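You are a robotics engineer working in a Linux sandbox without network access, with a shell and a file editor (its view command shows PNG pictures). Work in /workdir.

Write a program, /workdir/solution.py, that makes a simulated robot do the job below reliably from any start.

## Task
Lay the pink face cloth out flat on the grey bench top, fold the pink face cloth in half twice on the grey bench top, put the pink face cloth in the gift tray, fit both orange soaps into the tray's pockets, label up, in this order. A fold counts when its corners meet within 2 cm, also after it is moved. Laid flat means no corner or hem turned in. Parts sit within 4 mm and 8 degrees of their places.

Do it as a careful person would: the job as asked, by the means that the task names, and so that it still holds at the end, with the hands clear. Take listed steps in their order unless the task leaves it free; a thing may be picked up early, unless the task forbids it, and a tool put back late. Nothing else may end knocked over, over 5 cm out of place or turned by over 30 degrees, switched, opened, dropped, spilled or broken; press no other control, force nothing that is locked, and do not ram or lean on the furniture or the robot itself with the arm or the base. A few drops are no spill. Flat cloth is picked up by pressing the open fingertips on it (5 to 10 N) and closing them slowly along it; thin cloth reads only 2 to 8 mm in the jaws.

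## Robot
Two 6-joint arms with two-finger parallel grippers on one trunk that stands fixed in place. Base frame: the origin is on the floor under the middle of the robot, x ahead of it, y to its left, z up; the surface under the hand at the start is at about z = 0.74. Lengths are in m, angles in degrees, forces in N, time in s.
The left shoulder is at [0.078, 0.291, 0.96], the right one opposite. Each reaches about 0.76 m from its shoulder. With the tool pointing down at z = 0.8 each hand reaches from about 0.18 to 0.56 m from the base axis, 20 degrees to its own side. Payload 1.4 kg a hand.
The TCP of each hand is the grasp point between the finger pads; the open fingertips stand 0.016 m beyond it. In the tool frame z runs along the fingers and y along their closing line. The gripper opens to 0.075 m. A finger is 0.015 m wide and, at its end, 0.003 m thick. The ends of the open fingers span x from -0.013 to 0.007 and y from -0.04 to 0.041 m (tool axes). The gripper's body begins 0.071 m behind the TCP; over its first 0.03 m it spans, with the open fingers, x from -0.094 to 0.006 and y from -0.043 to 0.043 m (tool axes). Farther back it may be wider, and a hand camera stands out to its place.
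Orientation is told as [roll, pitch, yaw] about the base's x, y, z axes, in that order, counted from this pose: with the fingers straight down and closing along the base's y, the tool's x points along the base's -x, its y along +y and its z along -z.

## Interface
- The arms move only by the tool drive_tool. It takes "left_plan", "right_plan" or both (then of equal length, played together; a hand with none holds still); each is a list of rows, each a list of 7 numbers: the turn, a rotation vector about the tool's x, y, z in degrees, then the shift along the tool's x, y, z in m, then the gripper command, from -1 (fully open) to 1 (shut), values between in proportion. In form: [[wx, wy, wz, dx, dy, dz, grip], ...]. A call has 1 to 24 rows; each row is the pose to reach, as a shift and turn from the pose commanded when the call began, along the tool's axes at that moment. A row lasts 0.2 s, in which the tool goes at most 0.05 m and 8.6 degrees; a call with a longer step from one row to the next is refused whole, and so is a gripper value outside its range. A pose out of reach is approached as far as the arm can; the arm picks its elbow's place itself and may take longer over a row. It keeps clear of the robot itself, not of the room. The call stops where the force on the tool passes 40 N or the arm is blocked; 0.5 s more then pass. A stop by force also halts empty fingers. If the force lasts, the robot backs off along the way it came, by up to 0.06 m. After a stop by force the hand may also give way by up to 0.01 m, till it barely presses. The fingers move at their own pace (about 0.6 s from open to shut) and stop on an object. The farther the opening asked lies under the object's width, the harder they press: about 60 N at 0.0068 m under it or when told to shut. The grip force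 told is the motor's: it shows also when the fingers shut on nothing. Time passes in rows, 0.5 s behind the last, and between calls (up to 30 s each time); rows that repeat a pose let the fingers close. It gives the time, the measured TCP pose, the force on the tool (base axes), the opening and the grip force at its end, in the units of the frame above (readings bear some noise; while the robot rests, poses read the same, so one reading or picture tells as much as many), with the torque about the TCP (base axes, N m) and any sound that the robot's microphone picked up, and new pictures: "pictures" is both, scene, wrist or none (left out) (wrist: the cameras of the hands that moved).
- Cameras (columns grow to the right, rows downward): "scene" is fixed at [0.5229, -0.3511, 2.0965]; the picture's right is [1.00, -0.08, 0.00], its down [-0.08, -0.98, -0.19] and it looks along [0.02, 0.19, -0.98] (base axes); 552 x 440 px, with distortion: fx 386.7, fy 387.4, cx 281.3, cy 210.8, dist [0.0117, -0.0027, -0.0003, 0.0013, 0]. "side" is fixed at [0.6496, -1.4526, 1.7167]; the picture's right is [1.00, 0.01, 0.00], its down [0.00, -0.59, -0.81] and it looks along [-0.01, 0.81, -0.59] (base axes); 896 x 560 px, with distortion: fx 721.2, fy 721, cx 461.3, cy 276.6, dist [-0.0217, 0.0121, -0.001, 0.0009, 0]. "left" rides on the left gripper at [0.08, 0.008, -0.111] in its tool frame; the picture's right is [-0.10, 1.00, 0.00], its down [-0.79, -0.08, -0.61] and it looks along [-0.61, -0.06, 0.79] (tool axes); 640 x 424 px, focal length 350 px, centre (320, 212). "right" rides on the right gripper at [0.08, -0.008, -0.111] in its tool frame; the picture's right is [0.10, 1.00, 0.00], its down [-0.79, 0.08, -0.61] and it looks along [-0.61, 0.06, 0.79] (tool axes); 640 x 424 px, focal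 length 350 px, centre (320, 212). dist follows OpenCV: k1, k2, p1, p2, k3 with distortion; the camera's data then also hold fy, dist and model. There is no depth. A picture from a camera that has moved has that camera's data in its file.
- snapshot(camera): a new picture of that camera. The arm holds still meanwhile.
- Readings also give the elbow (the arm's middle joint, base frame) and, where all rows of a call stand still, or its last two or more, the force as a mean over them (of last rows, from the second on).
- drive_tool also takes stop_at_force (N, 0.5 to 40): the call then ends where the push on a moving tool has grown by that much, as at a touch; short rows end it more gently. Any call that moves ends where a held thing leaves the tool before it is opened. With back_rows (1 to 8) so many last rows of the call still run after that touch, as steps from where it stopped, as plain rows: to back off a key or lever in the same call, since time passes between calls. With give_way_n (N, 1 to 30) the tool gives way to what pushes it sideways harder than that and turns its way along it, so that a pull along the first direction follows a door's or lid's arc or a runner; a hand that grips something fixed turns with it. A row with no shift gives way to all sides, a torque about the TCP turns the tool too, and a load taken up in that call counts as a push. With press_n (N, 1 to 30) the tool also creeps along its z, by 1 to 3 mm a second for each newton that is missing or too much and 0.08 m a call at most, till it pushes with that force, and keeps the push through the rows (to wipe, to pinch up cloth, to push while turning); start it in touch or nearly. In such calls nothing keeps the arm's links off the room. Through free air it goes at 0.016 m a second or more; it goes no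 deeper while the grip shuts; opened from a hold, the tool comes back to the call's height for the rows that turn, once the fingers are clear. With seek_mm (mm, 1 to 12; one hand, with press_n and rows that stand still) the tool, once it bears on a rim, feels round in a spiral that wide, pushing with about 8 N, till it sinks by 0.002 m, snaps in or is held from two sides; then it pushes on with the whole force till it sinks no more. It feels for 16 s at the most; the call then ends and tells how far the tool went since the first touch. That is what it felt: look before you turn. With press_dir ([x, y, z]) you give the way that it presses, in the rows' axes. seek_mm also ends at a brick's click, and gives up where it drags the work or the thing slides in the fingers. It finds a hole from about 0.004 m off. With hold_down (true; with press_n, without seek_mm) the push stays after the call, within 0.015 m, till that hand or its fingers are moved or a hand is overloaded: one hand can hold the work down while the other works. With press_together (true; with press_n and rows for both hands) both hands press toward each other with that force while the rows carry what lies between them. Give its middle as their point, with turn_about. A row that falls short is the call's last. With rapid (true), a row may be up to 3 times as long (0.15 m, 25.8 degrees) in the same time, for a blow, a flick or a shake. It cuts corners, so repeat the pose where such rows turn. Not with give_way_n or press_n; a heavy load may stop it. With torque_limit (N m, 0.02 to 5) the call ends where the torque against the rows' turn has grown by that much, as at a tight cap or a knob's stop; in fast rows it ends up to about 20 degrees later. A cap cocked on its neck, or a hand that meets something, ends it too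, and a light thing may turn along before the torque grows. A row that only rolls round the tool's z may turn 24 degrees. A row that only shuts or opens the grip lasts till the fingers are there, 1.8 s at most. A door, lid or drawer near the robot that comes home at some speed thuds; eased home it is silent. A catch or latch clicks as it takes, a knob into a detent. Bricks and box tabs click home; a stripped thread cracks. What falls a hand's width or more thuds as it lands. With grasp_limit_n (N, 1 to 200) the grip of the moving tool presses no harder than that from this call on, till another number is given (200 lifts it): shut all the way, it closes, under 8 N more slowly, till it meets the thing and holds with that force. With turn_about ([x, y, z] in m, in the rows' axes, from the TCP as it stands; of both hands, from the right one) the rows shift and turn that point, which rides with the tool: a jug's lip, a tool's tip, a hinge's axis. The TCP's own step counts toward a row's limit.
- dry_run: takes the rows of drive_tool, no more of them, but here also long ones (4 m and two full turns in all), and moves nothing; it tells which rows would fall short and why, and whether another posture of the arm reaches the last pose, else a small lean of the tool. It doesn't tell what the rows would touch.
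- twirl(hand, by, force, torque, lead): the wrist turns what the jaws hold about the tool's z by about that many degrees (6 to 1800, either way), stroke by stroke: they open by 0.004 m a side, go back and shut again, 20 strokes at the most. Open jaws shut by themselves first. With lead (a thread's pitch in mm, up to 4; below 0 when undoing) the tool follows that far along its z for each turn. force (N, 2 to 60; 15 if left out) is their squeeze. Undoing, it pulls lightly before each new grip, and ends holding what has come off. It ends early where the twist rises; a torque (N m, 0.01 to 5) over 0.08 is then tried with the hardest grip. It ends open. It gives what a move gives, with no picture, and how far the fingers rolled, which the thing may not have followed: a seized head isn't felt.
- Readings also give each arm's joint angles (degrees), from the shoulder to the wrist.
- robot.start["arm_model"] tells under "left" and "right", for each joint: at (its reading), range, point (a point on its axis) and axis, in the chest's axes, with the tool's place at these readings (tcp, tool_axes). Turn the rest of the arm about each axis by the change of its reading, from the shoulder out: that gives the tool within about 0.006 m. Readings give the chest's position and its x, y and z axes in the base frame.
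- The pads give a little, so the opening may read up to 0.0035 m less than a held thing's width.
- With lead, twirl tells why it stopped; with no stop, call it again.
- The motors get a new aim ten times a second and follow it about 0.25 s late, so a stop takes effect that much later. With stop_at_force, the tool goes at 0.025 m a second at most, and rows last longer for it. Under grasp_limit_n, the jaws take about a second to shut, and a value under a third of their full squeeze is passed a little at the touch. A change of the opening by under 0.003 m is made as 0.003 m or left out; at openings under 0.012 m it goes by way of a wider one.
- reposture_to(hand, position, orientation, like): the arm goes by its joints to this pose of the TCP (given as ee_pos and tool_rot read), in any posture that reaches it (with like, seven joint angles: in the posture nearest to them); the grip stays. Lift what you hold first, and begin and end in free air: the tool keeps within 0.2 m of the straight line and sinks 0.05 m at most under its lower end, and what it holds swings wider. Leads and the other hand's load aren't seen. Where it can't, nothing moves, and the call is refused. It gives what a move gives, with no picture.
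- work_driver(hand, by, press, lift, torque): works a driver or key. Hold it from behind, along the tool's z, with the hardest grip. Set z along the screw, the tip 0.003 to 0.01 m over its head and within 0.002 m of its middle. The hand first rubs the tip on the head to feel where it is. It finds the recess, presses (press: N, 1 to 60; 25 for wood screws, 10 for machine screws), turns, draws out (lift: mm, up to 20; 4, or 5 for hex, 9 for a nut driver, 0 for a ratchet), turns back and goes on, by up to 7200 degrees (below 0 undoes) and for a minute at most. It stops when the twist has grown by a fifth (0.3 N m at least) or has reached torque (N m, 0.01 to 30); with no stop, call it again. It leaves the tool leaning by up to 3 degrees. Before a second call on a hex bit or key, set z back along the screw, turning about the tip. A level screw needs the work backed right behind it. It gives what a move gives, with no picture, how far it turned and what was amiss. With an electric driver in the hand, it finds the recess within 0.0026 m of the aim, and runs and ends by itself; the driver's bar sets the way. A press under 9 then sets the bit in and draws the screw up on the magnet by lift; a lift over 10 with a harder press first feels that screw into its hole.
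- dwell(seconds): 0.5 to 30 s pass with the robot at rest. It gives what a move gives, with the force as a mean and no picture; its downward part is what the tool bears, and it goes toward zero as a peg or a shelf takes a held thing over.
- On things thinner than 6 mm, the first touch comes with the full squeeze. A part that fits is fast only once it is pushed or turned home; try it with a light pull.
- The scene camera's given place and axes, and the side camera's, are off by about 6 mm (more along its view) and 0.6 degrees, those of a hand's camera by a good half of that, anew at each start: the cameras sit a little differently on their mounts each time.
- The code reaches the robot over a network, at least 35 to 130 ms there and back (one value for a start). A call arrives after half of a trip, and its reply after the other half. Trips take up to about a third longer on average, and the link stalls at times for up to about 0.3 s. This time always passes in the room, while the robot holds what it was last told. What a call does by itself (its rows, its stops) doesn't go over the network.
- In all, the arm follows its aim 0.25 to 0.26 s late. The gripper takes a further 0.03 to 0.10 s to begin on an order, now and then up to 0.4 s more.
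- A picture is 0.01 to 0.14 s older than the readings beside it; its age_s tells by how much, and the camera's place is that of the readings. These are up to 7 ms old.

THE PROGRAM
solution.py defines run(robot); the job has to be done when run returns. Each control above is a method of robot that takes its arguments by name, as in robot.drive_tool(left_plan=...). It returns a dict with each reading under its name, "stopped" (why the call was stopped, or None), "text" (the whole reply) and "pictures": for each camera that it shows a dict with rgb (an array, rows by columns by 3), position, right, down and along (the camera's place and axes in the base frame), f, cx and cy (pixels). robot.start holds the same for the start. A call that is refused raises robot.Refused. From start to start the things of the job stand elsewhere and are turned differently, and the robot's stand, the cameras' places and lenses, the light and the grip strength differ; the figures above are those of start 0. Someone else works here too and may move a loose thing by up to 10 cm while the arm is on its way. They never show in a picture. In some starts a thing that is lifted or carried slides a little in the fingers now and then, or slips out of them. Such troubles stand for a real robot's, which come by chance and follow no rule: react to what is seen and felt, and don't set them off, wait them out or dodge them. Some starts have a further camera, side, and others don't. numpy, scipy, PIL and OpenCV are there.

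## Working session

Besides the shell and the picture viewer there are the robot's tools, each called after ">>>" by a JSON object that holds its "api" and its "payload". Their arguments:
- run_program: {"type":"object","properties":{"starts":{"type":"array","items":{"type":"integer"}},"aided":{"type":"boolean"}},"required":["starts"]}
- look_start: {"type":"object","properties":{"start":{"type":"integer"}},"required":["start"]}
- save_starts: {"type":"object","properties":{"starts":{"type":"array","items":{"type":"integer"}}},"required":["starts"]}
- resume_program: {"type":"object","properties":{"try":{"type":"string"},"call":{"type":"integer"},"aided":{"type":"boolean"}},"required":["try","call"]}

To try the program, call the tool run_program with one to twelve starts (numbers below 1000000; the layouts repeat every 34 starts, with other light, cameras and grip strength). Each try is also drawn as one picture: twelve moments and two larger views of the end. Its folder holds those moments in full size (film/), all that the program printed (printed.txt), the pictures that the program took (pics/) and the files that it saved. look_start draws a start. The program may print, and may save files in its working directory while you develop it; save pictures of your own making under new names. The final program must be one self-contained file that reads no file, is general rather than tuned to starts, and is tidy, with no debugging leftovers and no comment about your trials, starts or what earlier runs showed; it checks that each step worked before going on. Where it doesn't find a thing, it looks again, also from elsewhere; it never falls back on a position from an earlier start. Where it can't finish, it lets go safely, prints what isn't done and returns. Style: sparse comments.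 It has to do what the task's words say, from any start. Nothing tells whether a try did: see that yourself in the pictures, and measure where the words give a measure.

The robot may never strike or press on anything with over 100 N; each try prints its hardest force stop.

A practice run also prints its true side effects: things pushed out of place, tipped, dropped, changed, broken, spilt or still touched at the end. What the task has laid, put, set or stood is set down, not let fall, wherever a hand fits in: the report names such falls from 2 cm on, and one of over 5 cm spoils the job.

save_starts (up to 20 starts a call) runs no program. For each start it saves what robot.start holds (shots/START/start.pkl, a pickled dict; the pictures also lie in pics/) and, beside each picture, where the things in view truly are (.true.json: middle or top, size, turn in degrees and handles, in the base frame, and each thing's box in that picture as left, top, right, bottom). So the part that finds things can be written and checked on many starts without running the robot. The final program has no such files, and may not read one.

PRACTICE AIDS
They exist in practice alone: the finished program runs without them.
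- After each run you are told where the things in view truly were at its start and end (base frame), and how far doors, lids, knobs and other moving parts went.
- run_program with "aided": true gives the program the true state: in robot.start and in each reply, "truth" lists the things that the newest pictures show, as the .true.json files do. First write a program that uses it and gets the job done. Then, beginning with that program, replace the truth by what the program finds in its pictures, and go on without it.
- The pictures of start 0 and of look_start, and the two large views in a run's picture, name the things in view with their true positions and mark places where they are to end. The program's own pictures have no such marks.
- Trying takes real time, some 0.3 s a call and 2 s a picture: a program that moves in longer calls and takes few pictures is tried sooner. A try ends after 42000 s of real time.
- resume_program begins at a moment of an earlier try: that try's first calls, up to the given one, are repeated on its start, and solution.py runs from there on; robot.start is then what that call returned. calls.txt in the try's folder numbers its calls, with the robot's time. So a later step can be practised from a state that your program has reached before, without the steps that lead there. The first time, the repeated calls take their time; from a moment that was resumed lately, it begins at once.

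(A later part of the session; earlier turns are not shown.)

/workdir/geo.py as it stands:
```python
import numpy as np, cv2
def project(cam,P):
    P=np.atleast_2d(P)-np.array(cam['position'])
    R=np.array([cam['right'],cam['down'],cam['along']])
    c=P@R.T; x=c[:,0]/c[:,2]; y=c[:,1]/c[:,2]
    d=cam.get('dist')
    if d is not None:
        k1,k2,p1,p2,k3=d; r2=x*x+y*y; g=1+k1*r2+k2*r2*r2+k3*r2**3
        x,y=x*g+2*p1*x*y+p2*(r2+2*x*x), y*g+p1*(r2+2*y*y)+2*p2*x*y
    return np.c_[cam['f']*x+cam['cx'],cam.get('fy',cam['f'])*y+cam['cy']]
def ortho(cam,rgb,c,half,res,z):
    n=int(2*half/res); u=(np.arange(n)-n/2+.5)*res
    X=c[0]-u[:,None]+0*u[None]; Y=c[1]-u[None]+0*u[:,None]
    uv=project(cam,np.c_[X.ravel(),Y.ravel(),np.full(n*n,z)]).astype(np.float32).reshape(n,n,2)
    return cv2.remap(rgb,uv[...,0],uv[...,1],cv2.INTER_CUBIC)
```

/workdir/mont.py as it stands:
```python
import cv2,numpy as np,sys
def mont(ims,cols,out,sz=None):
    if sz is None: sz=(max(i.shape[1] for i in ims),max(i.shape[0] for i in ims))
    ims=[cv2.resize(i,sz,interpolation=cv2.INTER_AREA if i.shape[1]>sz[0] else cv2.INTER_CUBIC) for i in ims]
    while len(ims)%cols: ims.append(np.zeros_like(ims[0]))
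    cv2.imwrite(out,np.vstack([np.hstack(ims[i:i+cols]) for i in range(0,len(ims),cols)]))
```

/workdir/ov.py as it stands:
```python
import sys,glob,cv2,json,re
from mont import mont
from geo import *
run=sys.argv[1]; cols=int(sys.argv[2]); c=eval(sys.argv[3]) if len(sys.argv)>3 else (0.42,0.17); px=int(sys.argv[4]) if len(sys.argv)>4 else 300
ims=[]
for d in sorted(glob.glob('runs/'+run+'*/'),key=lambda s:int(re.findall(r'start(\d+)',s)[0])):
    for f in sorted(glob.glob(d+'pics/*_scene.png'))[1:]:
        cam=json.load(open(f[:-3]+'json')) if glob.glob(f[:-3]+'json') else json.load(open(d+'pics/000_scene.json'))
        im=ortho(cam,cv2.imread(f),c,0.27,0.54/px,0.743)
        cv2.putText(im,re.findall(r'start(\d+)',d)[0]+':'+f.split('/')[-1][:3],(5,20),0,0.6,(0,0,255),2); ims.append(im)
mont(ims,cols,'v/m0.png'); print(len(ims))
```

>>> {"api": "run_program", "payload": {"starts": [2,3,12,19,22,26,5,9,10,8,4,33], "aided": true}}

```text
start 2: the program ran to its end; ended at 156 s after 93 calls; force stops 0; side effects: none; picture: runs/010_start2/film.png
truly, at the start (base frame, m): pink face cloth middle [0.692, 0.328, 0.758], its own corners [[0.685, 0.354, 0.743], [0.561, 0.329, 0.745], [0.607, 0.318, 0.764], [0.762, 0.249, 0.743]], 36% lying open; grey bench top top [0.595, -0.13, 0.74], turned -90.0 degrees; gift tray top [0.57, -0.204, 0.745], turned 169.0 degrees; wooden gift tray middle [0.54, -0.198, 0.756], turned 169.0 degrees; lemongrass guest soap middle [0.282, -0.236, 0.754], turned -97.0 degrees; lemongrass guest soap middle [0.273, -0.313, 0.754], turned -97.0 degrees; white soap tray middle [0.277, -0.274, 0.744], turned -97.0 degrees
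truly, at the end (base frame, m): pink face cloth middle [0.384, 0.118, 0.743], its own corners [[0.526, 0.239, 0.746], [0.265, 0.257, 0.751], [0.24, 0.003, 0.746], [0.501, -0.027, 0.744]], 100% lying open; grey bench top top [0.595, -0.13, 0.74], turned -90.0 degrees; gift tray top [0.57, -0.204, 0.745], turned 169.0 degrees; wooden gift tray middle [0.54, -0.198, 0.756], turned 169.0 degrees; lemongrass guest soap middle [0.282, -0.236, 0.754], turned -97.0 degrees; lemongrass guest soap middle [0.273, -0.313, 0.754], turned -97.0 degrees; white soap tray middle [0.277, -0.274, 0.744], turned -97.0 degrees

start 3: the program ran to its end; ended at 197 s after 122 calls; force stops 0; side effects: none; picture: runs/010_start3/film.png
truly, at the start (base frame, m): pink face cloth middle [0.609, 0.209, 0.757], its own corners [[0.583, 0.229, 0.743], [0.484, 0.196, 0.745], [0.522, 0.184, 0.76], [0.68, 0.132, 0.744]], 36% lying open; grey bench top top [0.545, -0.18, 0.74], turned -90.0 degrees; gift tray top [0.497, -0.19, 0.745], turned -136.0 degrees; wooden gift tray middle [0.475, -0.211, 0.756], turned -136.0 degrees; lemongrass guest soap middle [0.235, -0.256, 0.754], turned -84.0 degrees; lemongrass guest soap middle [0.244, -0.333, 0.754], turned -84.0 degrees; white soap tray middle [0.24, -0.295, 0.744], turned -84.0 degrees
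truly, at the end (base frame, m): pink face cloth middle [0.397, 0.125, 0.743], its own corners [[0.538, 0.249, 0.743], [0.275, 0.265, 0.752], [0.254, 0.009, 0.747], [0.515, -0.018, 0.743]], 99% lying open; grey bench top top [0.545, -0.18, 0.74], turned -90.0 degrees; gift tray top [0.497, -0.19, 0.745], turned -136.0 degrees; wooden gift tray middle [0.475, -0.211, 0.756], turned -136.0 degrees; lemongrass guest soap middle [0.235, -0.256, 0.754], turned -84.0 degrees; lemongrass guest soap middle [0.244, -0.333, 0.754], turned -84.0 degrees; white soap tray middle [0.24, -0.295, 0.744], turned -84.0 degrees

start 12: the program ran to its end; ended at 217 s after 143 calls; force stops 0; side effects: none; picture: runs/010_start12/film.png
truly, at the start (base frame, m): pink face cloth middle [0.586, 0.335, 0.757], its own corners [[0.568, 0.353, 0.743], [0.461, 0.325, 0.745], [0.501, 0.309, 0.765], [0.659, 0.258, 0.744]], 37% lying open; grey bench top top [0.545, -0.08, 0.74], turned -90.0 degrees; gift tray top [0.424, -0.212, 0.745], turned -77.0 degrees; wooden gift tray middle [0.431, -0.242, 0.756], turned -77.0 degrees; lemongrass guest soap middle [0.242, -0.153, 0.754], turned -98.0 degrees; lemongrass guest soap middle [0.231, -0.231, 0.754], turned -98.0 degrees; white soap tray middle [0.236, -0.192, 0.744], turned -98.0 degrees
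truly, at the end (base frame, m): pink face cloth middle [0.45, 0.209, 0.753], its own corners [[0.511, 0.271, 0.743], [0.52, 0.271, 0.749], [0.522, 0.271, 0.759], [0.491, 0.266, 0.771]], 26% lying open; grey bench top top [0.545, -0.08, 0.74], turned -90.0 degrees; gift tray top [0.424, -0.212, 0.745], turned -77.0 degrees; wooden gift tray middle [0.431, -0.242, 0.756], turned -77.0 degrees; lemongrass guest soap middle [0.242, -0.153, 0.754], turned -98.0 degrees; lemongrass guest soap middle [0.231, -0.231, 0.754], turned -98.0 degrees; white soap tray middle [0.236, -0.192, 0.744], turned -98.0 degrees

start 19: the program ran to its end; ended at 207 s after 138 calls; force stops 0; side effects: none; picture: runs/010_start19/film.png
truly, at the start (base frame, m): pink face cloth middle [0.591, 0.442, 0.758], its own corners [[0.572, 0.466, 0.743], [0.465, 0.441, 0.745], [0.5, 0.43, 0.762], [0.657, 0.361, 0.743]], 37% lying open; grey bench top top [0.595, -0.03, 0.74], turned -90.0 degrees; gift tray top [0.479, -0.28, 0.745], turned 72.0 degrees; wooden gift tray middle [0.488, -0.251, 0.756], turned 72.0 degrees; lemongrass guest soap middle [0.292, -0.131, 0.754], turned -100.0 degrees; lemongrass guest soap middle [0.278, -0.208, 0.754], turned -100.0 degrees; white soap tray middle [0.285, -0.17, 0.744], turned -100.0 degrees
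truly, at the end (base frame, m): pink face cloth middle [0.389, 0.124, 0.746], its own corners [[0.539, 0.225, 0.747], [0.278, 0.272, 0.747], [0.278, 0.008, 0.743], [0.482, -0.034, 0.745]], 90% lying open; grey bench top top [0.595, -0.03, 0.74], turned -90.0 degrees; gift tray top [0.479, -0.28, 0.745], turned 72.0 degrees; wooden gift tray middle [0.488, -0.251, 0.756], turned 72.0 degrees; lemongrass guest soap middle [0.292, -0.131, 0.754], turned -100.0 degrees; lemongrass guest soap middle [0.278, -0.208, 0.754], turned -100.0 degrees; white soap tray middle [0.285, -0.17, 0.744], turned -100.0 degrees

start 22: the program ran to its end; ended at 158 s after 102 calls; force stops 0; side effects: none; picture: runs/010_start22/film.png
truly, at the start (base frame, m): pink face cloth middle [0.577, 0.281, 0.757], its own corners [[0.554, 0.291, 0.743], [0.449, 0.281, 0.745], [0.486, 0.268, 0.76], [0.64, 0.197, 0.743]], 36% lying open; grey bench top top [0.545, -0.13, 0.74], turned -90.0 degrees; gift tray top [0.484, -0.338, 0.745], turned 144.0 degrees; wooden gift tray middle [0.459, -0.32, 0.756], turned 144.0 degrees; lemongrass guest soap middle [0.24, -0.231, 0.754], turned -90.0 degrees; lemongrass guest soap middle [0.24, -0.309, 0.754], turned -90.0 degrees; white soap tray middle [0.24, -0.27, 0.744], turned -90.0 degrees
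truly, at the end (base frame, m): pink face cloth middle [0.35, 0.139, 0.752], its own corners [[0.302, 0.211, 0.748], [0.414, 0.287, 0.743], [0.403, 0.036, 0.743], [0.299, 0.022, 0.758]], 55% lying open; grey bench top top [0.545, -0.13, 0.74], turned -90.0 degrees; gift tray top [0.484, -0.338, 0.745], turned 144.0 degrees; wooden gift tray middle [0.459, -0.32, 0.756], turned 144.0 degrees; lemongrass guest soap middle [0.24, -0.231, 0.754], turned -90.0 degrees; lemongrass guest soap middle [0.24, -0.309, 0.754], turned -90.0 degrees; white soap tray middle [0.24, -0.27, 0.744], turned -90.0 degrees

start 26: the program ran to its end; ended at 61 s after 50 calls; force stops 0; side effects: none; picture: runs/010_start26/film.png
truly, at the start (base frame, m): pink face cloth middle [0.571, 0.231, 0.758], its own corners [[0.551, 0.254, 0.743], [0.446, 0.227, 0.745], [0.48, 0.222, 0.762], [0.642, 0.149, 0.743]], 35% lying open; grey bench top top [0.545, -0.18, 0.74], turned -90.0 degrees; gift tray top [0.415, -0.39, 0.745], turned 76.0 degrees; wooden gift tray middle [0.422, -0.36, 0.756], turned 76.0 degrees; lemongrass guest soap middle [0.237, -0.279, 0.754], turned -95.0 degrees; lemongrass guest soap middle [0.231, -0.356, 0.754], turned -95.0 degrees; white soap tray middle [0.234, -0.317, 0.744], turned -95.0 degrees
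truly, at the end (base frame, m): pink face cloth middle [0.388, 0.125, 0.748], its own corners [[0.449, 0.289, 0.746], [0.229, 0.138, 0.749], [0.271, 0.094, 0.758], [0.516, 0.036, 0.743]], 71% lying open; grey bench top top [0.545, -0.18, 0.74], turned -90.0 degrees; gift tray top [0.415, -0.39, 0.745], turned 76.0 degrees; wooden gift tray middle [0.422, -0.36, 0.756], turned 76.0 degrees; lemongrass guest soap middle [0.237, -0.279, 0.754], turned -95.0 degrees; lemongrass guest soap middle [0.231, -0.356, 0.754], turned -95.0 degrees; white soap tray middle [0.234, -0.317, 0.744], turned -95.0 degrees

start 5: the program ran to its end; ended at 213 s after 134 calls; force stops 0; side effects: none; picture: runs/010_start5/film.png
truly, at the start (base frame, m): pink face cloth middle [0.594, 0.407, 0.757], its own corners [[0.586, 0.433, 0.743], [0.467, 0.4, 0.745], [0.505, 0.36, 0.759], [0.668, 0.336, 0.743]], 39% lying open; grey bench top top [0.595, -0.03, 0.74], turned -90.0 degrees; gift tray top [0.557, -0.186, 0.745], turned -109.0 degrees; wooden gift tray middle [0.547, -0.215, 0.756], turned -109.0 degrees; lemongrass guest soap middle [0.295, -0.103, 0.754], turned -91.0 degrees; lemongrass guest soap middle [0.294, -0.181, 0.754], turned -91.0 degrees; white soap tray middle [0.295, -0.142, 0.744], turned -91.0 degrees
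truly, at the end (base frame, m): pink face cloth middle [0.374, 0.114, 0.745], its own corners [[0.297, 0.254, 0.777], [0.516, 0.225, 0.749], [0.47, -0.039, 0.743], [0.33, 0.003, 0.753]], 82% lying open; grey bench top top [0.595, -0.03, 0.74], turned -90.0 degrees; gift tray top [0.557, -0.186, 0.745], turned -109.0 degrees; wooden gift tray middle [0.547, -0.215, 0.756], turned -109.0 degrees; lemongrass guest soap middle [0.295, -0.103, 0.754], turned -91.0 degrees; lemongrass guest soap middle [0.294, -0.181, 0.754], turned -91.0 degrees; white soap tray middle [0.295, -0.142, 0.744], turned -91.0 degrees

start 9: the program ran to its end; ended at 213 s after 141 calls; force stops 0; side effects: none; picture: runs/010_start9/film.png
truly, at the start (base frame, m): pink face cloth middle [0.583, 0.406, 0.758], its own corners [[0.58, 0.433, 0.743], [0.454, 0.407, 0.745], [0.494, 0.385, 0.762], [0.651, 0.328, 0.743]], 37% lying open; grey bench top top [0.595, -0.03, 0.74], turned -90.0 degrees; gift tray top [0.553, -0.059, 0.745], turned -146.0 degrees; wooden gift tray middle [0.527, -0.076, 0.756], turned -146.0 degrees; lemongrass guest soap middle [0.293, -0.106, 0.754], turned -103.0 degrees; lemongrass guest soap middle [0.276, -0.182, 0.754], turned -103.0 degrees; white soap tray middle [0.285, -0.144, 0.744], turned -103.0 degrees
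truly, at the end (base frame, m): pink face cloth middle [0.471, 0.291, 0.752], its own corners [[0.55, 0.347, 0.743], [0.548, 0.347, 0.753], [0.54, 0.343, 0.755], [0.536, 0.326, 0.769]], 28% lying open; grey bench top top [0.595, -0.03, 0.74], turned -90.0 degrees; gift tray top [0.553, -0.059, 0.745], turned -146.0 degrees; wooden gift tray middle [0.527, -0.076, 0.756], turned -146.0 degrees; lemongrass guest soap middle [0.293, -0.106, 0.754], turned -103.0 degrees; lemongrass guest soap middle [0.276, -0.182, 0.754], turned -103.0 degrees; white soap tray middle [0.285, -0.144, 0.744], turned -103.0 degrees

start 10: the program ran to its end; ended at 225 s after 144 calls; force stops 0; side effects: none; picture: runs/010_start10/film.png
truly, at the start (base frame, m): pink face cloth middle [0.613, 0.449, 0.758], its own corners [[0.604, 0.473, 0.743], [0.485, 0.457, 0.745], [0.521, 0.416, 0.761], [0.678, 0.367, 0.743]], 39% lying open; grey bench top top [0.595, -0.03, 0.74], turned -90.0 degrees; gift tray top [0.557, -0.184, 0.745], turned -140.0 degrees; wooden gift tray middle [0.534, -0.204, 0.756], turned -140.0 degrees; lemongrass guest soap middle [0.284, -0.128, 0.754], turned -98.0 degrees; lemongrass guest soap middle [0.274, -0.206, 0.754], turned -98.0 degrees; white soap tray middle [0.279, -0.167, 0.744], turned -98.0 degrees
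truly, at the end (base frame, m): pink face cloth middle [0.468, 0.186, 0.752], its own corners [[0.539, 0.242, 0.743], [0.538, 0.242, 0.753], [0.533, 0.247, 0.763], [0.539, 0.226, 0.772]], 27% lying open; grey bench top top [0.595, -0.03, 0.74], turned -90.0 degrees; gift tray top [0.557, -0.184, 0.745], turned -140.0 degrees; wooden gift tray middle [0.534, -0.204, 0.756], turned -140.0 degrees; lemongrass guest soap middle [0.284, -0.128, 0.754], turned -98.0 degrees; lemongrass guest soap middle [0.274, -0.206, 0.754], turned -98.0 degrees; white soap tray middle [0.279, -0.167, 0.744], turned -98.0 degrees

start 8: the program ran to its end; ended at 169 s after 109 calls; force stops 0; side effects: none; picture: runs/010_start8/film.png
truly, at the start (base frame, m): pink face cloth middle [0.598, 0.228, 0.756], its own corners [[0.598, 0.267, 0.743], [0.469, 0.212, 0.75], [0.531, 0.127, 0.745], [0.693, 0.175, 0.744]], 43% lying open; grey bench top top [0.545, -0.18, 0.74], turned -90.0 degrees; gift tray top [0.481, -0.342, 0.745], turned 159.0 degrees; wooden gift tray middle [0.452, -0.33, 0.756], turned 159.0 degrees; lemongrass guest soap middle [0.235, -0.284, 0.754], turned -98.0 degrees; lemongrass guest soap middle [0.224, -0.362, 0.754], turned -98.0 degrees; white soap tray middle [0.23, -0.323, 0.744], turned -98.0 degrees
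truly, at the end (base frame, m): pink face cloth middle [0.51, 0.176, 0.753], its own corners [[0.579, 0.229, 0.743], [0.584, 0.233, 0.754], [0.569, 0.25, 0.752], [0.564, 0.226, 0.772]], 27% lying open; grey bench top top [0.545, -0.18, 0.74], turned -90.0 degrees; gift tray top [0.481, -0.342, 0.745], turned 159.0 degrees; wooden gift tray middle [0.452, -0.33, 0.756], turned 159.0 degrees; lemongrass guest soap middle [0.235, -0.284, 0.754], turned -98.0 degrees; lemongrass guest soap middle [0.224, -0.362, 0.754], turned -98.0 degrees; white soap tray middle [0.23, -0.323, 0.744], turned -98.0 degrees

start 4: the program ran to its end; ended at 199 s after 130 calls; force stops 0; side effects: none; picture: runs/010_start4/film.png
truly, at the start (base frame, m): pink face cloth middle [0.625, 0.208, 0.755], its own corners [[0.624, 0.242, 0.742], [0.502, 0.247, 0.746], [0.527, 0.112, 0.743], [0.686, 0.118, 0.743]], 48% lying open; grey bench top top [0.545, -0.18, 0.74], turned -90.0 degrees; gift tray top [0.438, -0.208, 0.745], turned -79.0 degrees; wooden gift tray middle [0.444, -0.238, 0.756], turned -79.0 degrees; lemongrass guest soap middle [0.237, -0.267, 0.754], turned -87.0 degrees; lemongrass guest soap middle [0.241, -0.345, 0.754], turned -87.0 degrees; white soap tray middle [0.239, -0.306, 0.744], turned -87.0 degrees
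truly, at the end (base frame, m): pink face cloth middle [0.38, 0.124, 0.743], its own corners [[0.526, 0.24, 0.744], [0.265, 0.271, 0.748], [0.235, 0.007, 0.746], [0.5, -0.021, 0.743]], 100% lying open; grey bench top top [0.545, -0.18, 0.74], turned -90.0 degrees; gift tray top [0.438, -0.208, 0.745], turned -79.0 degrees; wooden gift tray middle [0.444, -0.238, 0.756], turned -79.0 degrees; lemongrass guest soap middle [0.237, -0.267, 0.754], turned -87.0 degrees; lemongrass guest soap middle [0.241, -0.345, 0.754], turned -87.0 degrees; white soap tray middle [0.239, -0.306, 0.744], turned -87.0 degrees

start 33: the program ran to its end; ended at 146 s after 96 calls; force stops 0; side effects: none; picture: runs/010_start33/film.png
truly, at the start (base frame, m): pink face cloth middle [0.558, 0.271, 0.756], its own corners [[0.548, 0.295, 0.743], [0.43, 0.263, 0.745], [0.481, 0.191, 0.752], [0.643, 0.202, 0.743]], 40% lying open; grey bench top top [0.545, -0.13, 0.74], turned -90.0 degrees; gift tray top [0.461, -0.246, 0.745], turned -119.0 degrees; wooden gift tray middle [0.445, -0.273, 0.756], turned -119.0 degrees; lemongrass guest soap middle [0.232, -0.236, 0.754], turned -103.0 degrees; lemongrass guest soap middle [0.214, -0.312, 0.754], turned -103.0 degrees; white soap tray middle [0.223, -0.274, 0.744], turned -103.0 degrees
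truly, at the end (base frame, m): pink face cloth middle [0.385, 0.146, 0.747], its own corners [[0.524, 0.266, 0.743], [0.272, 0.275, 0.743], [0.246, 0.034, 0.745], [0.498, 0.002, 0.743]], 88% lying open; grey bench top top [0.545, -0.13, 0.74], turned -90.0 degrees; gift tray top [0.461, -0.246, 0.745], turned -119.0 degrees; wooden gift tray middle [0.445, -0.273, 0.756], turned -119.0 degrees; lemongrass guest soap middle [0.232, -0.236, 0.754], turned -103.0 degrees; lemongrass guest soap middle [0.214, -0.312, 0.754], turned -103.0 degrees; white soap tray middle [0.223, -0.274, 0.744], turned -103.0 degrees
```

```bash
cd /workdir; for n in 2 3 12 19 22 26 5 9 10 8 4 33; do echo == $n; grep -h "LOOK\|GAPS\|  |\|PULL\|LAY\|None\|Failed" runs/010_start$n/log.txt | sed 's/ top=.*//; s/LOOK //; s/ angles=.*open/ open/; s/t=[0-9\/]* area=//' | tr -d "'" | cut -c1-200 | tr '\n' ';'; echo; done; echo; cat runs/010_start*/log.txt | grep "pinch[A-F]\|fix\|regrip" | awk '{v=$1; w=$(NF-1); f=$NF; sub("w=","",w); sub("ff=","",f); s[v]=s[v] " " w*1000 "/" int(f)} END{for(k in s) print k, s[k]}'
```

```text
== 2
0.37 open=0.36;PULL left [0.584 0.334] 97 [0.31  0.255];0.78 open=0.78;PULL left [0.518 0.122] 96 [0.36  0.035];0.81 open=0.82;LAY;0.93 open=0.93;LAY;0.98 open=0.99;1.00 open=1.0;GAPS fold1 1-0:[-262, 1] 2-3:[-263, 13] 0-3:[5, 267] 1-2:[6, 255] z [6, 11, 6, 4] max 371;
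== 3
0.37 open=0.36;PULL left [0.487 0.198] 96 [0.31  0.255];0.66 open=0.66;LAY;0.86 open=0.85;LAY;0.87 open=0.86;LAY;  | DRY right hand would fall short: row 20 (row 20: joint 4 at its end (1 is at the shoulder); short by 0.041 m and 321.0 degrees; another posture of the arm reaches the last pose);0.87 open=0.86;LAY;0.90 open=0.88;LAY;1.00 open=0.99;  | DRY left hand would fall short: row 5 (row 5: the arm would meet the other arm; short by 0.011 m and 1.0 degrees; another posture of the arm reaches the last pose);1.01 open=0.99;GAPS fold1 1-0:[-263, -3] 2-3:[-262, 8] 0-3:[6, 268] 1-2:[4, 257] z [3, 12, 7, 3] max 372;
== 12
0.38 open=0.37;PULL left [0.465 0.307] 100 [0.31  0.255];  sight left None [0. 0.];0.38 open=0.37;PULL left [0.463 0.309] 100 [0.31  0.255];0.79 open=0.77;PULL left [0.508 0.12 ] 98 [0.39  0.035];0.84 open=0.84;LAY;0.92 open=0.92;LAY;1.02 open=1.0;0.52 open=0.51;GAPS fold1 1-0:[10, 1] 2-3:[25, 15] 0-3:[1, 265] 1-2:[-14, 252] z [3, 9, 5, 3] max 266;0.26 open=0.26;GAPS fold2 1-0:[9, 1] 2-3:[31, 7] 0-3:[20, 6] 1-2:[-2, 0] z [3, 9, 19, 31] max 31;  sight right None [-20.  24.];0.26 open=0.26;GAPS stow 1-0:[2, 9] 2-3:[2, 31] 0-3:[0, 21] 1-2:[0, -2] z [3, 9, 19, 31] max 31;
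== 19
0.37 open=0.37;PULL left [0.467 0.443] 96 [0.31  0.255];0.83 open=0.81;PULL left [0.519 0.197] 96 [0.3   0.095];0.68 open=0.67;PULL left [0.515 0.21 ] 97 [0.51  0.035];  | [stopped in row 5 (left hand): the held thing left the tool; the commanded pose is now the measured one];0.80 open=0.79;PULL left [0.528 0.115] 94 [0.51  0.035];0.88 open=0.87;PULL left [0.502 0.028] 100 [0.45  0.005];0.90 open=0.88;LAY;0.96 open=0.95;LAY;  | EXC Traceback (most recent call last):;    raise Failed(the cloth does not lie flat);<run_path>.Failed: the cloth does not lie flat;
== 22
0.36 open=0.36;PULL left [0.457 0.283] 97 [0.31  0.255];0.62 open=0.63;PULL left [0.609 0.218] 94 [0.51  0.035];0.67 open=0.68;LAY;0.57 open=0.56;LAY;  | DRY right hand would fall short: row 16, 17 (row 16: joint 4 at its end (1 is at the shoulder); short by 0.055 m and 314.0 degrees; another posture of the arm reaches the last pose);0.57 open=0.56;LAY;  | DRY right hand would fall short: row 21, 22, 23, 24 (row 21: joint 4 at its end (1 is at the shoulder); short by 0.034 m and 289.0 degrees; another posture of the arm reaches the last pose);0.57 open=0.56;LAY;0.54 open=0.54;LAY;  | EXC Traceback (most recent call last):;    raise Failed(the cloth does not lie flat);<run_path>.Failed: the cloth does not lie flat;
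== 26
0.36 open=0.35;PULL left [0.445 0.223] 97 [0.31  0.255];0.42 open=0.42;PULL left [0.392 0.179] 106 [0.32  0.015];0.71 open=0.71;LAY;  | DRY right hand would fall short: row 14, 15, 16, 17 (row 14: joint 6 at its end (1 is at the shoulder); short by 0.027 m and 142.0 degrees; another posture of the arm reaches the last pose);0.71 open=0.71;LAY;  | DRY right hand would fall short: row 14, 15, 16, 17 (row 14: joint 6 at its end (1 is at the shoulder); short by 0.028 m and 141.0 degrees; another posture of the arm reaches the last pose);0.71 open=0.71;LAY;  | DRY right hand would fall short: row 14, 15, 16, 17 (row 14: joint 6 at its end (1 is at the shoulder); short by 0.028 m and 141.0 degrees; another posture of the arm reaches the last pose);0.71 open=0.71;LAY;  | DRY right hand would fall short: row 14, 15, 16, 17 (row 14: joint 6 at its end (1 is at the shoulder); short by 0.027 m and 141.0 degrees; another posture of the arm reaches the last pose);0.71 open=0.71;LAY;  | DRY right hand would fall short: row 14, 15, 16, 17 (row 14: joint 6 at its end (1 is at the shoulder); short by 0.028 m and 141.0 degrees; another posture of the arm reaches the last pose);  | EXC Traceback (most recent call last):;    raise Failed(the cloth does not lie flat);<run_path>.Failed: the cloth does not lie flat;
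== 5
0.41 open=0.39;PULL left [0.478 0.403] 99 [0.31  0.255];0.81 open=0.78;PULL left [0.544 0.182] 96 [0.42  0.005];  | [stopped in row 6 (left hand): the held thing left the tool; the commanded pose is now the measured one];0.84 open=0.82;LAY;0.91 open=0.89;LAY;0.96 open=0.93;LAY;1.02 open=1.0;LAY;0.89 open=0.88;LAY;  | EXC Traceback (most recent call last):;    raise Failed(the cloth does not lie flat);<run_path>.Failed: the cloth does not lie flat;
== 9
0.39 open=0.37;PULL left [0.464 0.407] 100 [0.31  0.359];0.40 open=0.38;PULL left [0.463 0.405] 104 [0.31  0.359];0.80 open=0.79;PULL left [0.502 0.208] 96 [0.36  0.139];0.69 open=0.69;PULL left [0.547 0.219] 110 [0.49  0.139];0.64 open=0.65;LAY;1.00 open=0.99;0.51 open=0.5;GAPS fold1 1-0:[-2, 0] 2-3:[0, 2] 0-3:[29, 264] 1-2:[27, 262] z [3, 13, 14, 3] max 266;0.27 open=0.28;GAPS fold2 1-0:[-2, 0] 2-3:[3, 17] 0-3:[12, 22] 1-2:[8, 5] z [3, 13, 15, 29] max 25;  sight right None [-12. -11.];0.27 open=0.28;GAPS stow 1-0:[-1, -2] 2-3:[-12, 13] 0-3:[-10, 23] 1-2:[1, 9] z [3, 13, 15, 29] max 25;
== 10
0.39 open=0.39;PULL left [0.496 0.461] 97 [0.31  0.255];0.41 open=0.41;PULL left [0.492 0.471] 102 [0.31  0.255];0.81 open=0.8;PULL left [0.557 0.208] 96 [0.42  0.005];0.84 open=0.83;LAY;  | [stopped in row 6 (left hand): the held thing left the tool; the commanded pose is now the measured one];0.86 open=0.84;LAY;  | [stopped in row 6 (left hand): the held thing left the tool; the commanded pose is now the measured one];1.02 open=1.0;0.51 open=0.51;GAPS fold1 1-0:[-2, 0] 2-3:[-4, 4] 0-3:[20, 268] 1-2:[22, 264] z [3, 15, 13, 3] max 268;0.27 open=0.27;GAPS fold2 1-0:[-1, 0] 2-3:[-7, 21] 0-3:[-1, 16] 1-2:[5, -5] z [3, 13, 23, 32] max 22;  sight right None [-13.  -1.];0.27 open=0.27;GAPS stow 1-0:[-1, -1] 2-3:[-20, 9] 0-3:[-12, 10]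 1-2:[7, 1] z [3, 13, 23, 32] max 22;
== 8
0.44 open=0.43;PULL left [0.445 0.22 ] 89 [0.31  0.255];0.80 open=0.77;LAY;0.88 open=0.86;LAY;1.03 open=1.0;0.52 open=0.5;GAPS fold1 1-0:[4, 4] 2-3:[5, 7] 0-3:[11, 267] 1-2:[10, 264] z [3, 16, 16, 3] max 272;0.28 open=0.27;GAPS fold2 1-0:[5, 4] 2-3:[4, 24] 0-3:[15, 3] 1-2:[15, -17] z [3, 14, 12, 32] max 25;  sight right None [24.  7.];0.28 open=0.27;GAPS stow 1-0:[3, 6] 2-3:[-4, 24] 0-3:[13, 8] 1-2:[20, -10] z [3, 14, 12, 32] max 25;
== 4
0.49 open=0.48;PULL left [0.509 0.244] 98 [0.31  0.255];0.77 open=0.75;LAY;0.97 open=0.97;LAY;1.01 open=1.0;LAY;0.94 open=0.93;LAY;  | DRY right hand would fall short: row 14 (row 14: the arm cant take that pose from this posture; short by 0.043 m and 276.0 degrees; another posture of the arm reaches the last pose);0.94 open=0.93;PULL left [0.521 0.222] 97 [0.51  0.275];0.94 open=0.95;LAY;  | EXC Traceback (most recent call last):;    raise Failed(the cloth does not lie flat);<run_path>.Failed: the cloth does not lie flat;
== 33
0.40 open=0.4;PULL left [0.427 0.251] 96 [0.31  0.255];0.65 open=0.66;LAY;  | [stopped in row 4 (left hand): the held thing left the tool; the commanded pose is now the measured one];0.93 open=0.92;LAY;0.90 open=0.9;LAY;0.89 open=0.88;LAY;  | DRY right hand would fall short: row 21, 22, 23, 24 (row 21: joint 4 at its end (1 is at the shoulder); short by 0.037 m and 317.0 degrees; another posture of the arm reaches the last pose);0.89 open=0.88;LAY;  | DRY right hand would fall short: row 21, 22, 23, 24 (row 21: joint 4 at its end (1 is at the shoulder); short by 0.037 m and 317.0 degrees; another posture of the arm reaches the last pose);0.89 open=0.88;LAY;  | DRY right hand would fall short: row 21, 22, 23, 24 (row 21: joint 4 at its end (1 is at the shoulder); short by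 0.037 m and 314.0 degrees; another posture of the arm reaches the last pose);  | EXC Traceback (most recent call last):;    raise Failed(the cloth does not lie flat);<run_path>.Failed: the cloth does not lie flat;

pinchD  3.7/50 4.5/44 2.5/46 8.3/6 5.6/40 3.3/54 4.6/33 6.8/37 7.4/54 4.1/37 3.6/42 3.9/44 3.7/47 4.3/52 3.6/49 3.6/56 4.2/46 3.2/56 4.4/46 8.9/9 3.2/48 4.2/52 4.2/52
pinchE  4/34 4.5/36 7/41 3.6/48 1.7/41 7.8/11 3.4/54 3.8/47 4.5/45 8.2/11 3/45 8.4/44 6.3/51 6.3/25 4.4/43 2.5/51 3.2/42 4.4/52 5.5/13 6.3/6 6.3/8 3.4/55 3.8/56 4/56 3.6/48 3.6/56 0/37 8.3/13 2.6/41
pinchF  0/22 6.5/6 5.4/9 6.1/8 6.3/9 5.1/12 6.2/9 8.6/18 7/49 3.8/52 6.5/6 6.8/8 6.5/7 3.7/53 6.5/5 3.8/56 4.2/18 6.7/5
fix50  5.3/9 6/8 8.3/6 6.5/6 6.1/7 6.5/6 6.1/7 7.8/11 5.4/9 6.5/6 5.8/6 6.1/8 6.3/8 5.8/11 5.1/11 6.2/9 8.2/12 3.4/58 6.7/47 6.5/6 6.1/7 6.3/9 5.5/12 6.8/8 6.5/6 6.5/5 5.7/5 6.3/6 6.3/8 6.5/5 5.5/13 5/13 3.4/56 4/55 4.2/56 5.7/53 6.7/5 8.3/13
regrip  3.7/51 4.3/44 2.2/51 7.8/6 4.1/52 4.1/53 4.3/52 3.1/51 3.6/54 4.2/54 4.8/8 3.9/38 4/54 4.5/45 4/40 4.2/49 1/50 5.7/11 3.8/42 4.4/51 4.2/52 4.4/43 4.4/49 4.2/52 3.7/44 5.7/6 4/53 4.3/53 4.3/51 4.5/17 3.2/52 1.3/51
fix200  5.3/8 6/8 8.3/6 6.5/5 6.1/7 6.6/7 6.1/7 7.8/11 5.4/9 6.3/6 5.8/6 6.1/8 6.3/8 5.8/11 5.1/11 6.2/9 8.2/12 6.5/6 6.1/7 6.3/10 5.5/13 6.8/8 6.5/7 6.5/5 5.7/6 6.3/6 6.3/7 6.5/5 5.5/12 5/12 6.7/5 8.3/13
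pinchB  5.3/8 4.4/23 6.1/7 6.3/7 4/54 5.8/11 6.1/6 6.1/7 4.2/51 4.4/51 6.5/5 5.5/12 6.9/6 6.7/8 3/57 4.2/52
pinchC  6/8 6.6/7 6.1/7 5.8/6 3.2/50 2.3/58 4.1/52 4.4/24 6.3/10 5.7/5 5/13 4/52 4.2/56 4.2/56 3.6/56 3.4/56 8/51
```

```bash
cd /workdir; python3 ov.py 010 11 "(0.42,0.17)" 170
```

```text
90
```

View /workdir/v/m0.png

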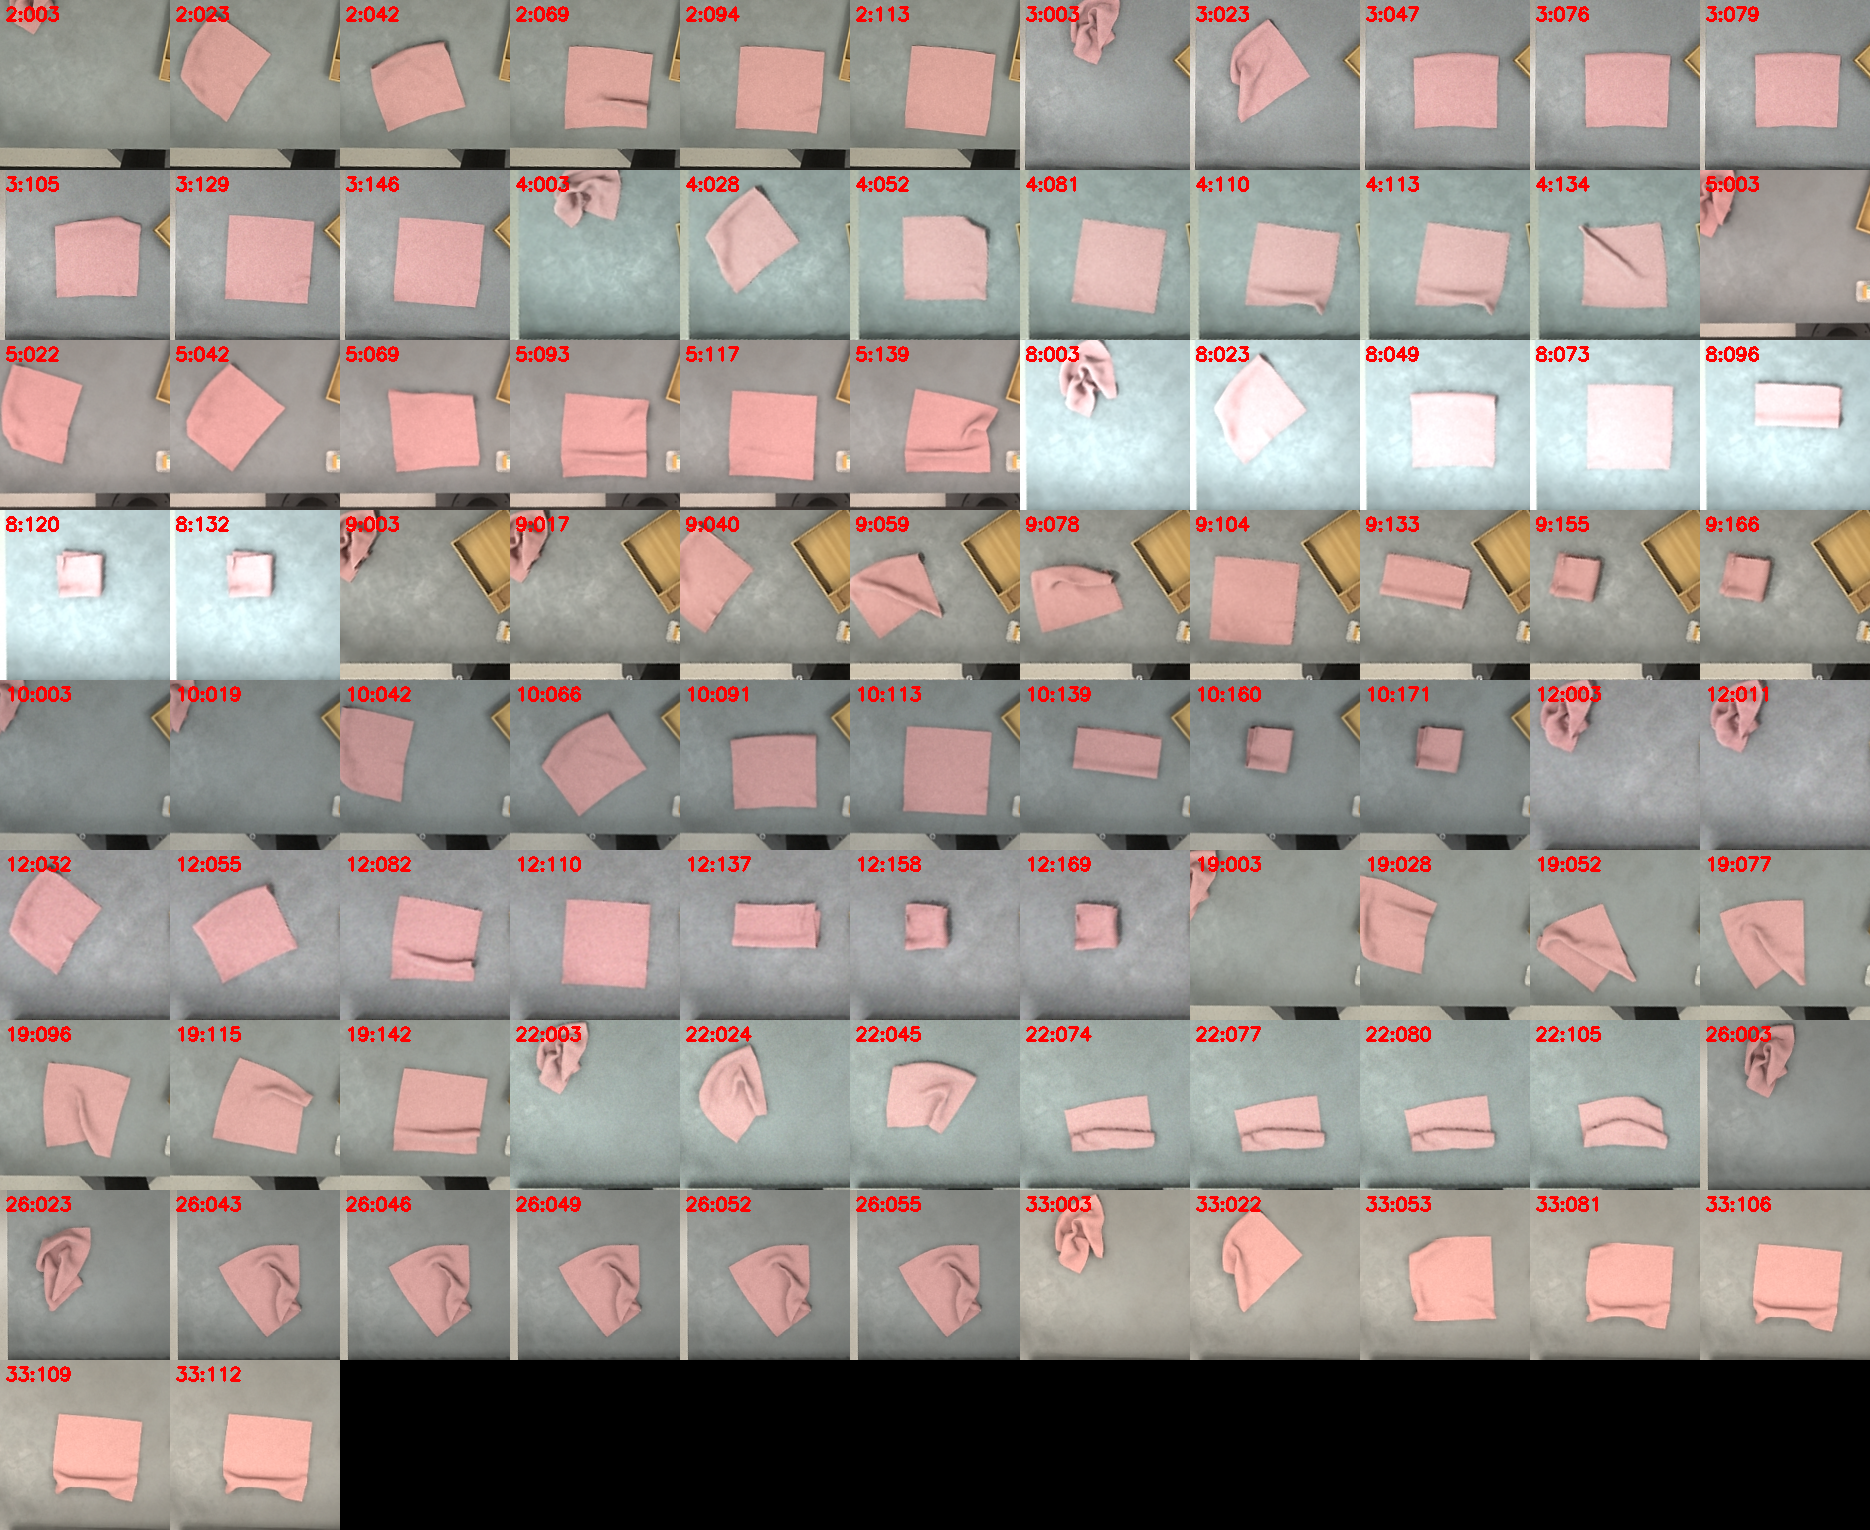

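```bash
cd /workdir; for n in 26 22; do grep -v "^VAR\|sight" runs/010_start$n/log.txt | head -10 | cut -c1-200; done; echo; grep -B9 -A1 "meet the other" runs/010_start3/log.txt | cut -c1-130; grep -B3 -A2 "held thing" runs/010_start{10,5,33}/log.txt | cut -d/ -f3 | cut -c8-140; tail -12 runs/010_start2/log.txt | cut -c1-130; ls runs/010_start10/pics | grep png | tail -9 | tr '\n' ' ';  ls runs/010_start8/pics | grep png | tail -9 | tr '\n' ' '
```

```text
LOOK t=4/12 area=0.36 angles=[101, 138, 111, 97, 114] open=0.35 top=0.789 oc=[[0.551, 0.254, 0.743], [0.446, 0.227, 0.745], [0.48, 0.222, 0.762], [0.642, 0.149, 0.743]]
  hems []
PULL left [0.445 0.223] 97 [0.31  0.255]
  touch   t=12 l p=[0.468 0.231 0.76 ] e=[ 0.9 -1.5  1.9] rot=[ 0. -0. 18.] F=[ 2. -2.  4.] w=0.044 ff=0.0
  pinchC  t=14 l p=[0.469 0.231 0.757] e=[ 1.3 -0.7  1.3] rot=[ 0. -0. 18.] F=[ 0. -1. 11.] w=0.0041 ff=52.5
  carry   t=16 l p=[0.455 0.236 0.827] e=[ 7.5 -0.5  1.1] rot=[-0. -1. 18.] F=[ 9. -2. -1.] w=0.0041 ff=52.8
  carry   t=18 l p=[0.328 0.263 0.765] e=[-4.4 -1.   1.6] rot=[ 1.  2. 13.] F=[-0. -1.  5.] w=0.0041 ff=53.5
LOOK t=27/204 area=0.42 angles=[97, 127, 117, 70, 106] open=0.42 top=0.785 oc=[[0.469, 0.27, 0.743], [0.313, 0.286, 0.745], [0.343, 0.272, 0.765], [0.572, 0.158, 0.743]]
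  hems []
PULL left [0.392 0.179] 106 [0.32  0.015]
LOOK t=3/12 area=0.36 angles=[99, 112, 97, 119] open=0.36 top=0.79 oc=[[0.554, 0.291, 0.743], [0.449, 0.281, 0.745], [0.486, 0.268, 0.76], [0.64, 0.197, 0.743]]
  hems []
PULL left [0.457 0.283] 97 [0.31  0.255]
  touch   t=12 l p=[0.471 0.287 0.76 ] e=[ 0.3 -1.8  1.8] rot=[ 0.  0. 13.] F=[ 0. -1.  4.] w=0.0441 ff=0.0
  pinchB  t=14 l p=[0.47  0.285 0.757] e=[ 0.2 -3.1  1.2] rot=[-1.  0. 13.] F=[-1. -1. 10.] w=0.0061 ff=6.5
  fix50   t=16 l p=[0.47  0.285 0.757] e=[ 0.2 -3.1  1.1] rot=[-1.  0. 13.] F=[-1. -1. 10.] w=0.0034 ff=58.2
  carry   t=17 l p=[0.452 0.283 0.787] e=[ 3.9 -1.5  0.6] rot=[-1. -0. 13.] F=[ 8.  0. -1.] w=0.0032 ff=57.9
  carry   t=19 l p=[0.316 0.261 0.762] e=[-7.2  0.6 -0.5] rot=[ 0.  2. 19.] F=[-0.  1.  2.] w=0.0032 ff=57.4
LOOK t=24/184 area=0.62 angles=[94, 93, 100] open=0.63 top=0.772 oc=[[0.416, 0.33, 0.743], [0.295, 0.26, 0.749], [0.387, 0.165, 0.755], [0.584, 0.206, 0.743]]
  hems [(array([0.39, 0.17]), array([0.61, 0.22]))]

LOOK t=176/1347 area=1.00 angles=[94, 95, 91, 97] open=0.99 top=0.756 oc=[[0.545, 0.25, 0.743], [0.282, 0.263, 0.751], [0.268, 0.0
  sight left [-2. -2.] [  0. -11.]
  sight right [-3.  5.] [-5. 14.]
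  sight left [0. 1.] [ -2. -13.]
  sight right [-1. -1.] [-8. 19.]
  touch   t=187 l p=[0.278 0.237 0.759] e=[ 0.1 -0.6 -0.6] rot=[  7.   0. -94.] F=[ 0. -0.  4.] w=0.0405 ff=0.0
  touch   t=187 r p=[0.256 0.031 0.767] e=[1.3 0.8 9. ] rot=[ -7. -24.  86.] F=[ 0. -3. 13.] w=0.0395 ff=0.0
  pinchE  t=189 l p=[0.291 0.236 0.756] e=[-6.3  0.3  0.5] rot=[  5.   1. -94.] F=[-7. -1. 12.] w=0.0025 ff=51.8
  pinchE  t=189 r p=[0.271 0.037 0.765] e=[-3.8  8.1 10.2] rot=[ -7. -25.  87.] F=[-7. -5. 15.] w=0.0032 ff=42.6
  | DRY left hand would fall short: row 5 (row 5: the arm would meet the other arm; short by 0.011 m and 1.0 degrees; another post
right hand would fall short: row 4 (row 
-  sight right [-1.  0.] [-4.  3.]
-  touch   t=87 l p=[0.277 0.208 0.76 ] e=[ 0.2 -0.5  2.2] rot=[-0.  8. -7.] F=[2. 0. 5.] w=0.0442 ff=0.1
-  touch   t=87 r p=[0.408 0.03  0.762] e=[1.  1.  3.9] rot=[ -0. -12.  79.] F=[ 0. -0.  4.] w=0.0437 ff=0.0
:  | ['stopped in row 6 (left hand): the held thing left the tool; the commanded pose is now the measured one']
-  pinchD  t=92 l p=[0.279 0.202 0.758] e=[ 2.1 -6.9  2.3] rot=[-2.  8. -6.] F=[ 0. -0. 11.] w=0.0037 ff=50.9
-  pinchD  t=92 r p=[0.403 0.031 0.759] e=[-3.4  2.   2.9] rot=[  0. -12.  79.] F=[-7. -5.  8.] w=0.0045 ff=44.4

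-  sight right [ 1. -3.] [-4.  2.]
-  touch   t=122 l p=[0.295 0.242 0.759] e=[0.7 0.9 1.1] rot=[  0.   0. -41.] F=[1. 1. 5.] w=0.044 ff=0.2
-  touch   t=122 r p=[0.295 0.021 0.76 ] e=[-2.4  1.4  2.2] rot=[  0. -12.  43.] F=[1. 2. 5.] w=0.044 ff=0.0
:  | ['stopped in row 6 (left hand): the held thing left the tool; the commanded pose is now the measured one']
-  pinchE  t=126 l p=[0.294 0.239 0.757] e=[ 0.2 -2.1  1.3] rot=[ -1.  -0. -41.] F=[ 0.  0. 11.] w=0.004 ff=34.7
-  pinchE  t=126 r p=[0.299 0.027 0.758] e=[1.5 7.8 2.8] rot=[  1. -14.  43.] F=[-5. -4.  8.] w=0.0045 ff=36.2

-  touch   t=31 l p=[0.515 0.206 0.759] e=[-2.7  1.8  1.4] rot=[ -0.  -4. -64.] F=[-2.  0.  6.] w=0.0437 ff=0.0
-  pinchE  t=34 l p=[0.514 0.206 0.758] e=[-3.2  1.3  1.7] rot=[ -0.  -4. -64.] F=[-3.  0. 12.] w=0.0034 ff=55.5
-  carry   t=36 l p=[0.5   0.177 0.788] e=[ 1.3 -1.3  1.6] rot=[  0.  -4. -65.] F=[10. -3. -1.] w=0.0032 ff=55.7
:  | ['stopped in row 6 (left hand): the held thing left the tool; the commanded pose is now the measured one']
-  carry   t=38 l p=[0.416 0.056 0.782] e=[0. 0. 0.] rot=[  1.  -1. -96.] F=[ 1. -0.  0.] w=0.0 ff=32.5
-LOOK t=45

-  sight right [-2.  1.] [ 3. 19.]
-  touch   t=35 l p=[0.328 0.277 0.758] e=[-0.9  0.5 -0.3] rot=[  0.   0. -12.] F=[2. 2. 4.] w=0.0445 ff=0.0
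-  touch   t=35 r p=[0.485 0.119 0.765] e=[1.7 1.6 9.9] rot=[ -1. -37.  80.] F=[-1. -1.  5.] w=0.0445 ff=0.2
:  | ['stopped in row 4 (left hand): the held thing left the tool; the commanded pose is now the measured one']
-  pinchE  t=39 l p=[0.329 0.275 0.756] e=[-0.1 -1.2 -0.4] rot=[ -0.  -0. -12.] F=[-0. -0.  4.] w=0.0044 ff=52.1
-  pinchE  t=39 r p=[0.483 0.121 0.761] e=[-0.6  3.8  8.2] rot=[  0. -37.  80.] F=[-5. -4. 10.] w=0.0055 ff=13.0
  sight right [-4.  0.] [-14.  -2.]
  sight left [-1.  1.] [-18. -26.]
  sight right [-1.  0.] [-18.  -2.]
  touch   t=140 l p=[0.26  0.225 0.76 ] e=[-2.9  0.6  1. ] rot=[  6.  -8. -94.] F=[0. 1. 6.] w=0.0398 ff=0.1
  touch   t=140 r p=[0.25  0.011 0.763] e=[ 0.7 -1.1  3.9] rot=[ -7. -12.  86.] F=[ 1. -0.  9.] w=0.0403 ff=0.0
  pinchE  t=143 l p=[0.273 0.226 0.759] e=[-9.5  2.5  3.3] rot=[  4.  -7. -94.] F=[-8. -1. 18.] w=0.0082 ff=11.6
  pinchE  t=143 r p=[0.261 0.012 0.762] e=[-8.3  0.8  6.2] rot=[ -6. -12.  86.] F=[-7. -5. 13.] w=0.003 ff=45.8
  fix200  t=144 l p=[0.273 0.226 0.759] e=[-9.5  2.5  3.3] rot=[  4.  -7. -94.] F=[-8. -1. 17.] w=0.0082 ff=12.1
  fix50   t=146 l p=[0.273 0.226 0.759] e=[-9.5  2.5  3.3] rot=[  4.  -7. -94.] F=[-8. -1. 18.] w=0.0082 ff=12.6
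  regrip  t=148 l p=[0.276 0.226 0.759] e=[-6.9  3.   3.3] rot=[  5.  -7. -94.] F=[-6. -1. 15.] w=0.001 ff=50.1
LOOK t=156/1058 area=1.00 angles=[95, 99, 96, 98] open=1.0 top=0.751 oc=[[0.526, 0.239, 0.746], [0.265, 0.257, 0.751], [0.24, 0.00
GAPS fold1 1-0:[-262, 1] 2-3:[-263, 13] 0-3:[5, 267] 1-2:[6, 255] z [6, 11, 6, 4] max 371
139_scene.png 142_left.png 146_left.png 151_left.png 154_left.png 160_scene.png 163_right.png 166_right.png 171_scene.png 096_scene.png 099_left.png 103_left.png 109_left.png 113_left.png 120_scene.png 123_right.png 127_right.png 132_scene.png 
```

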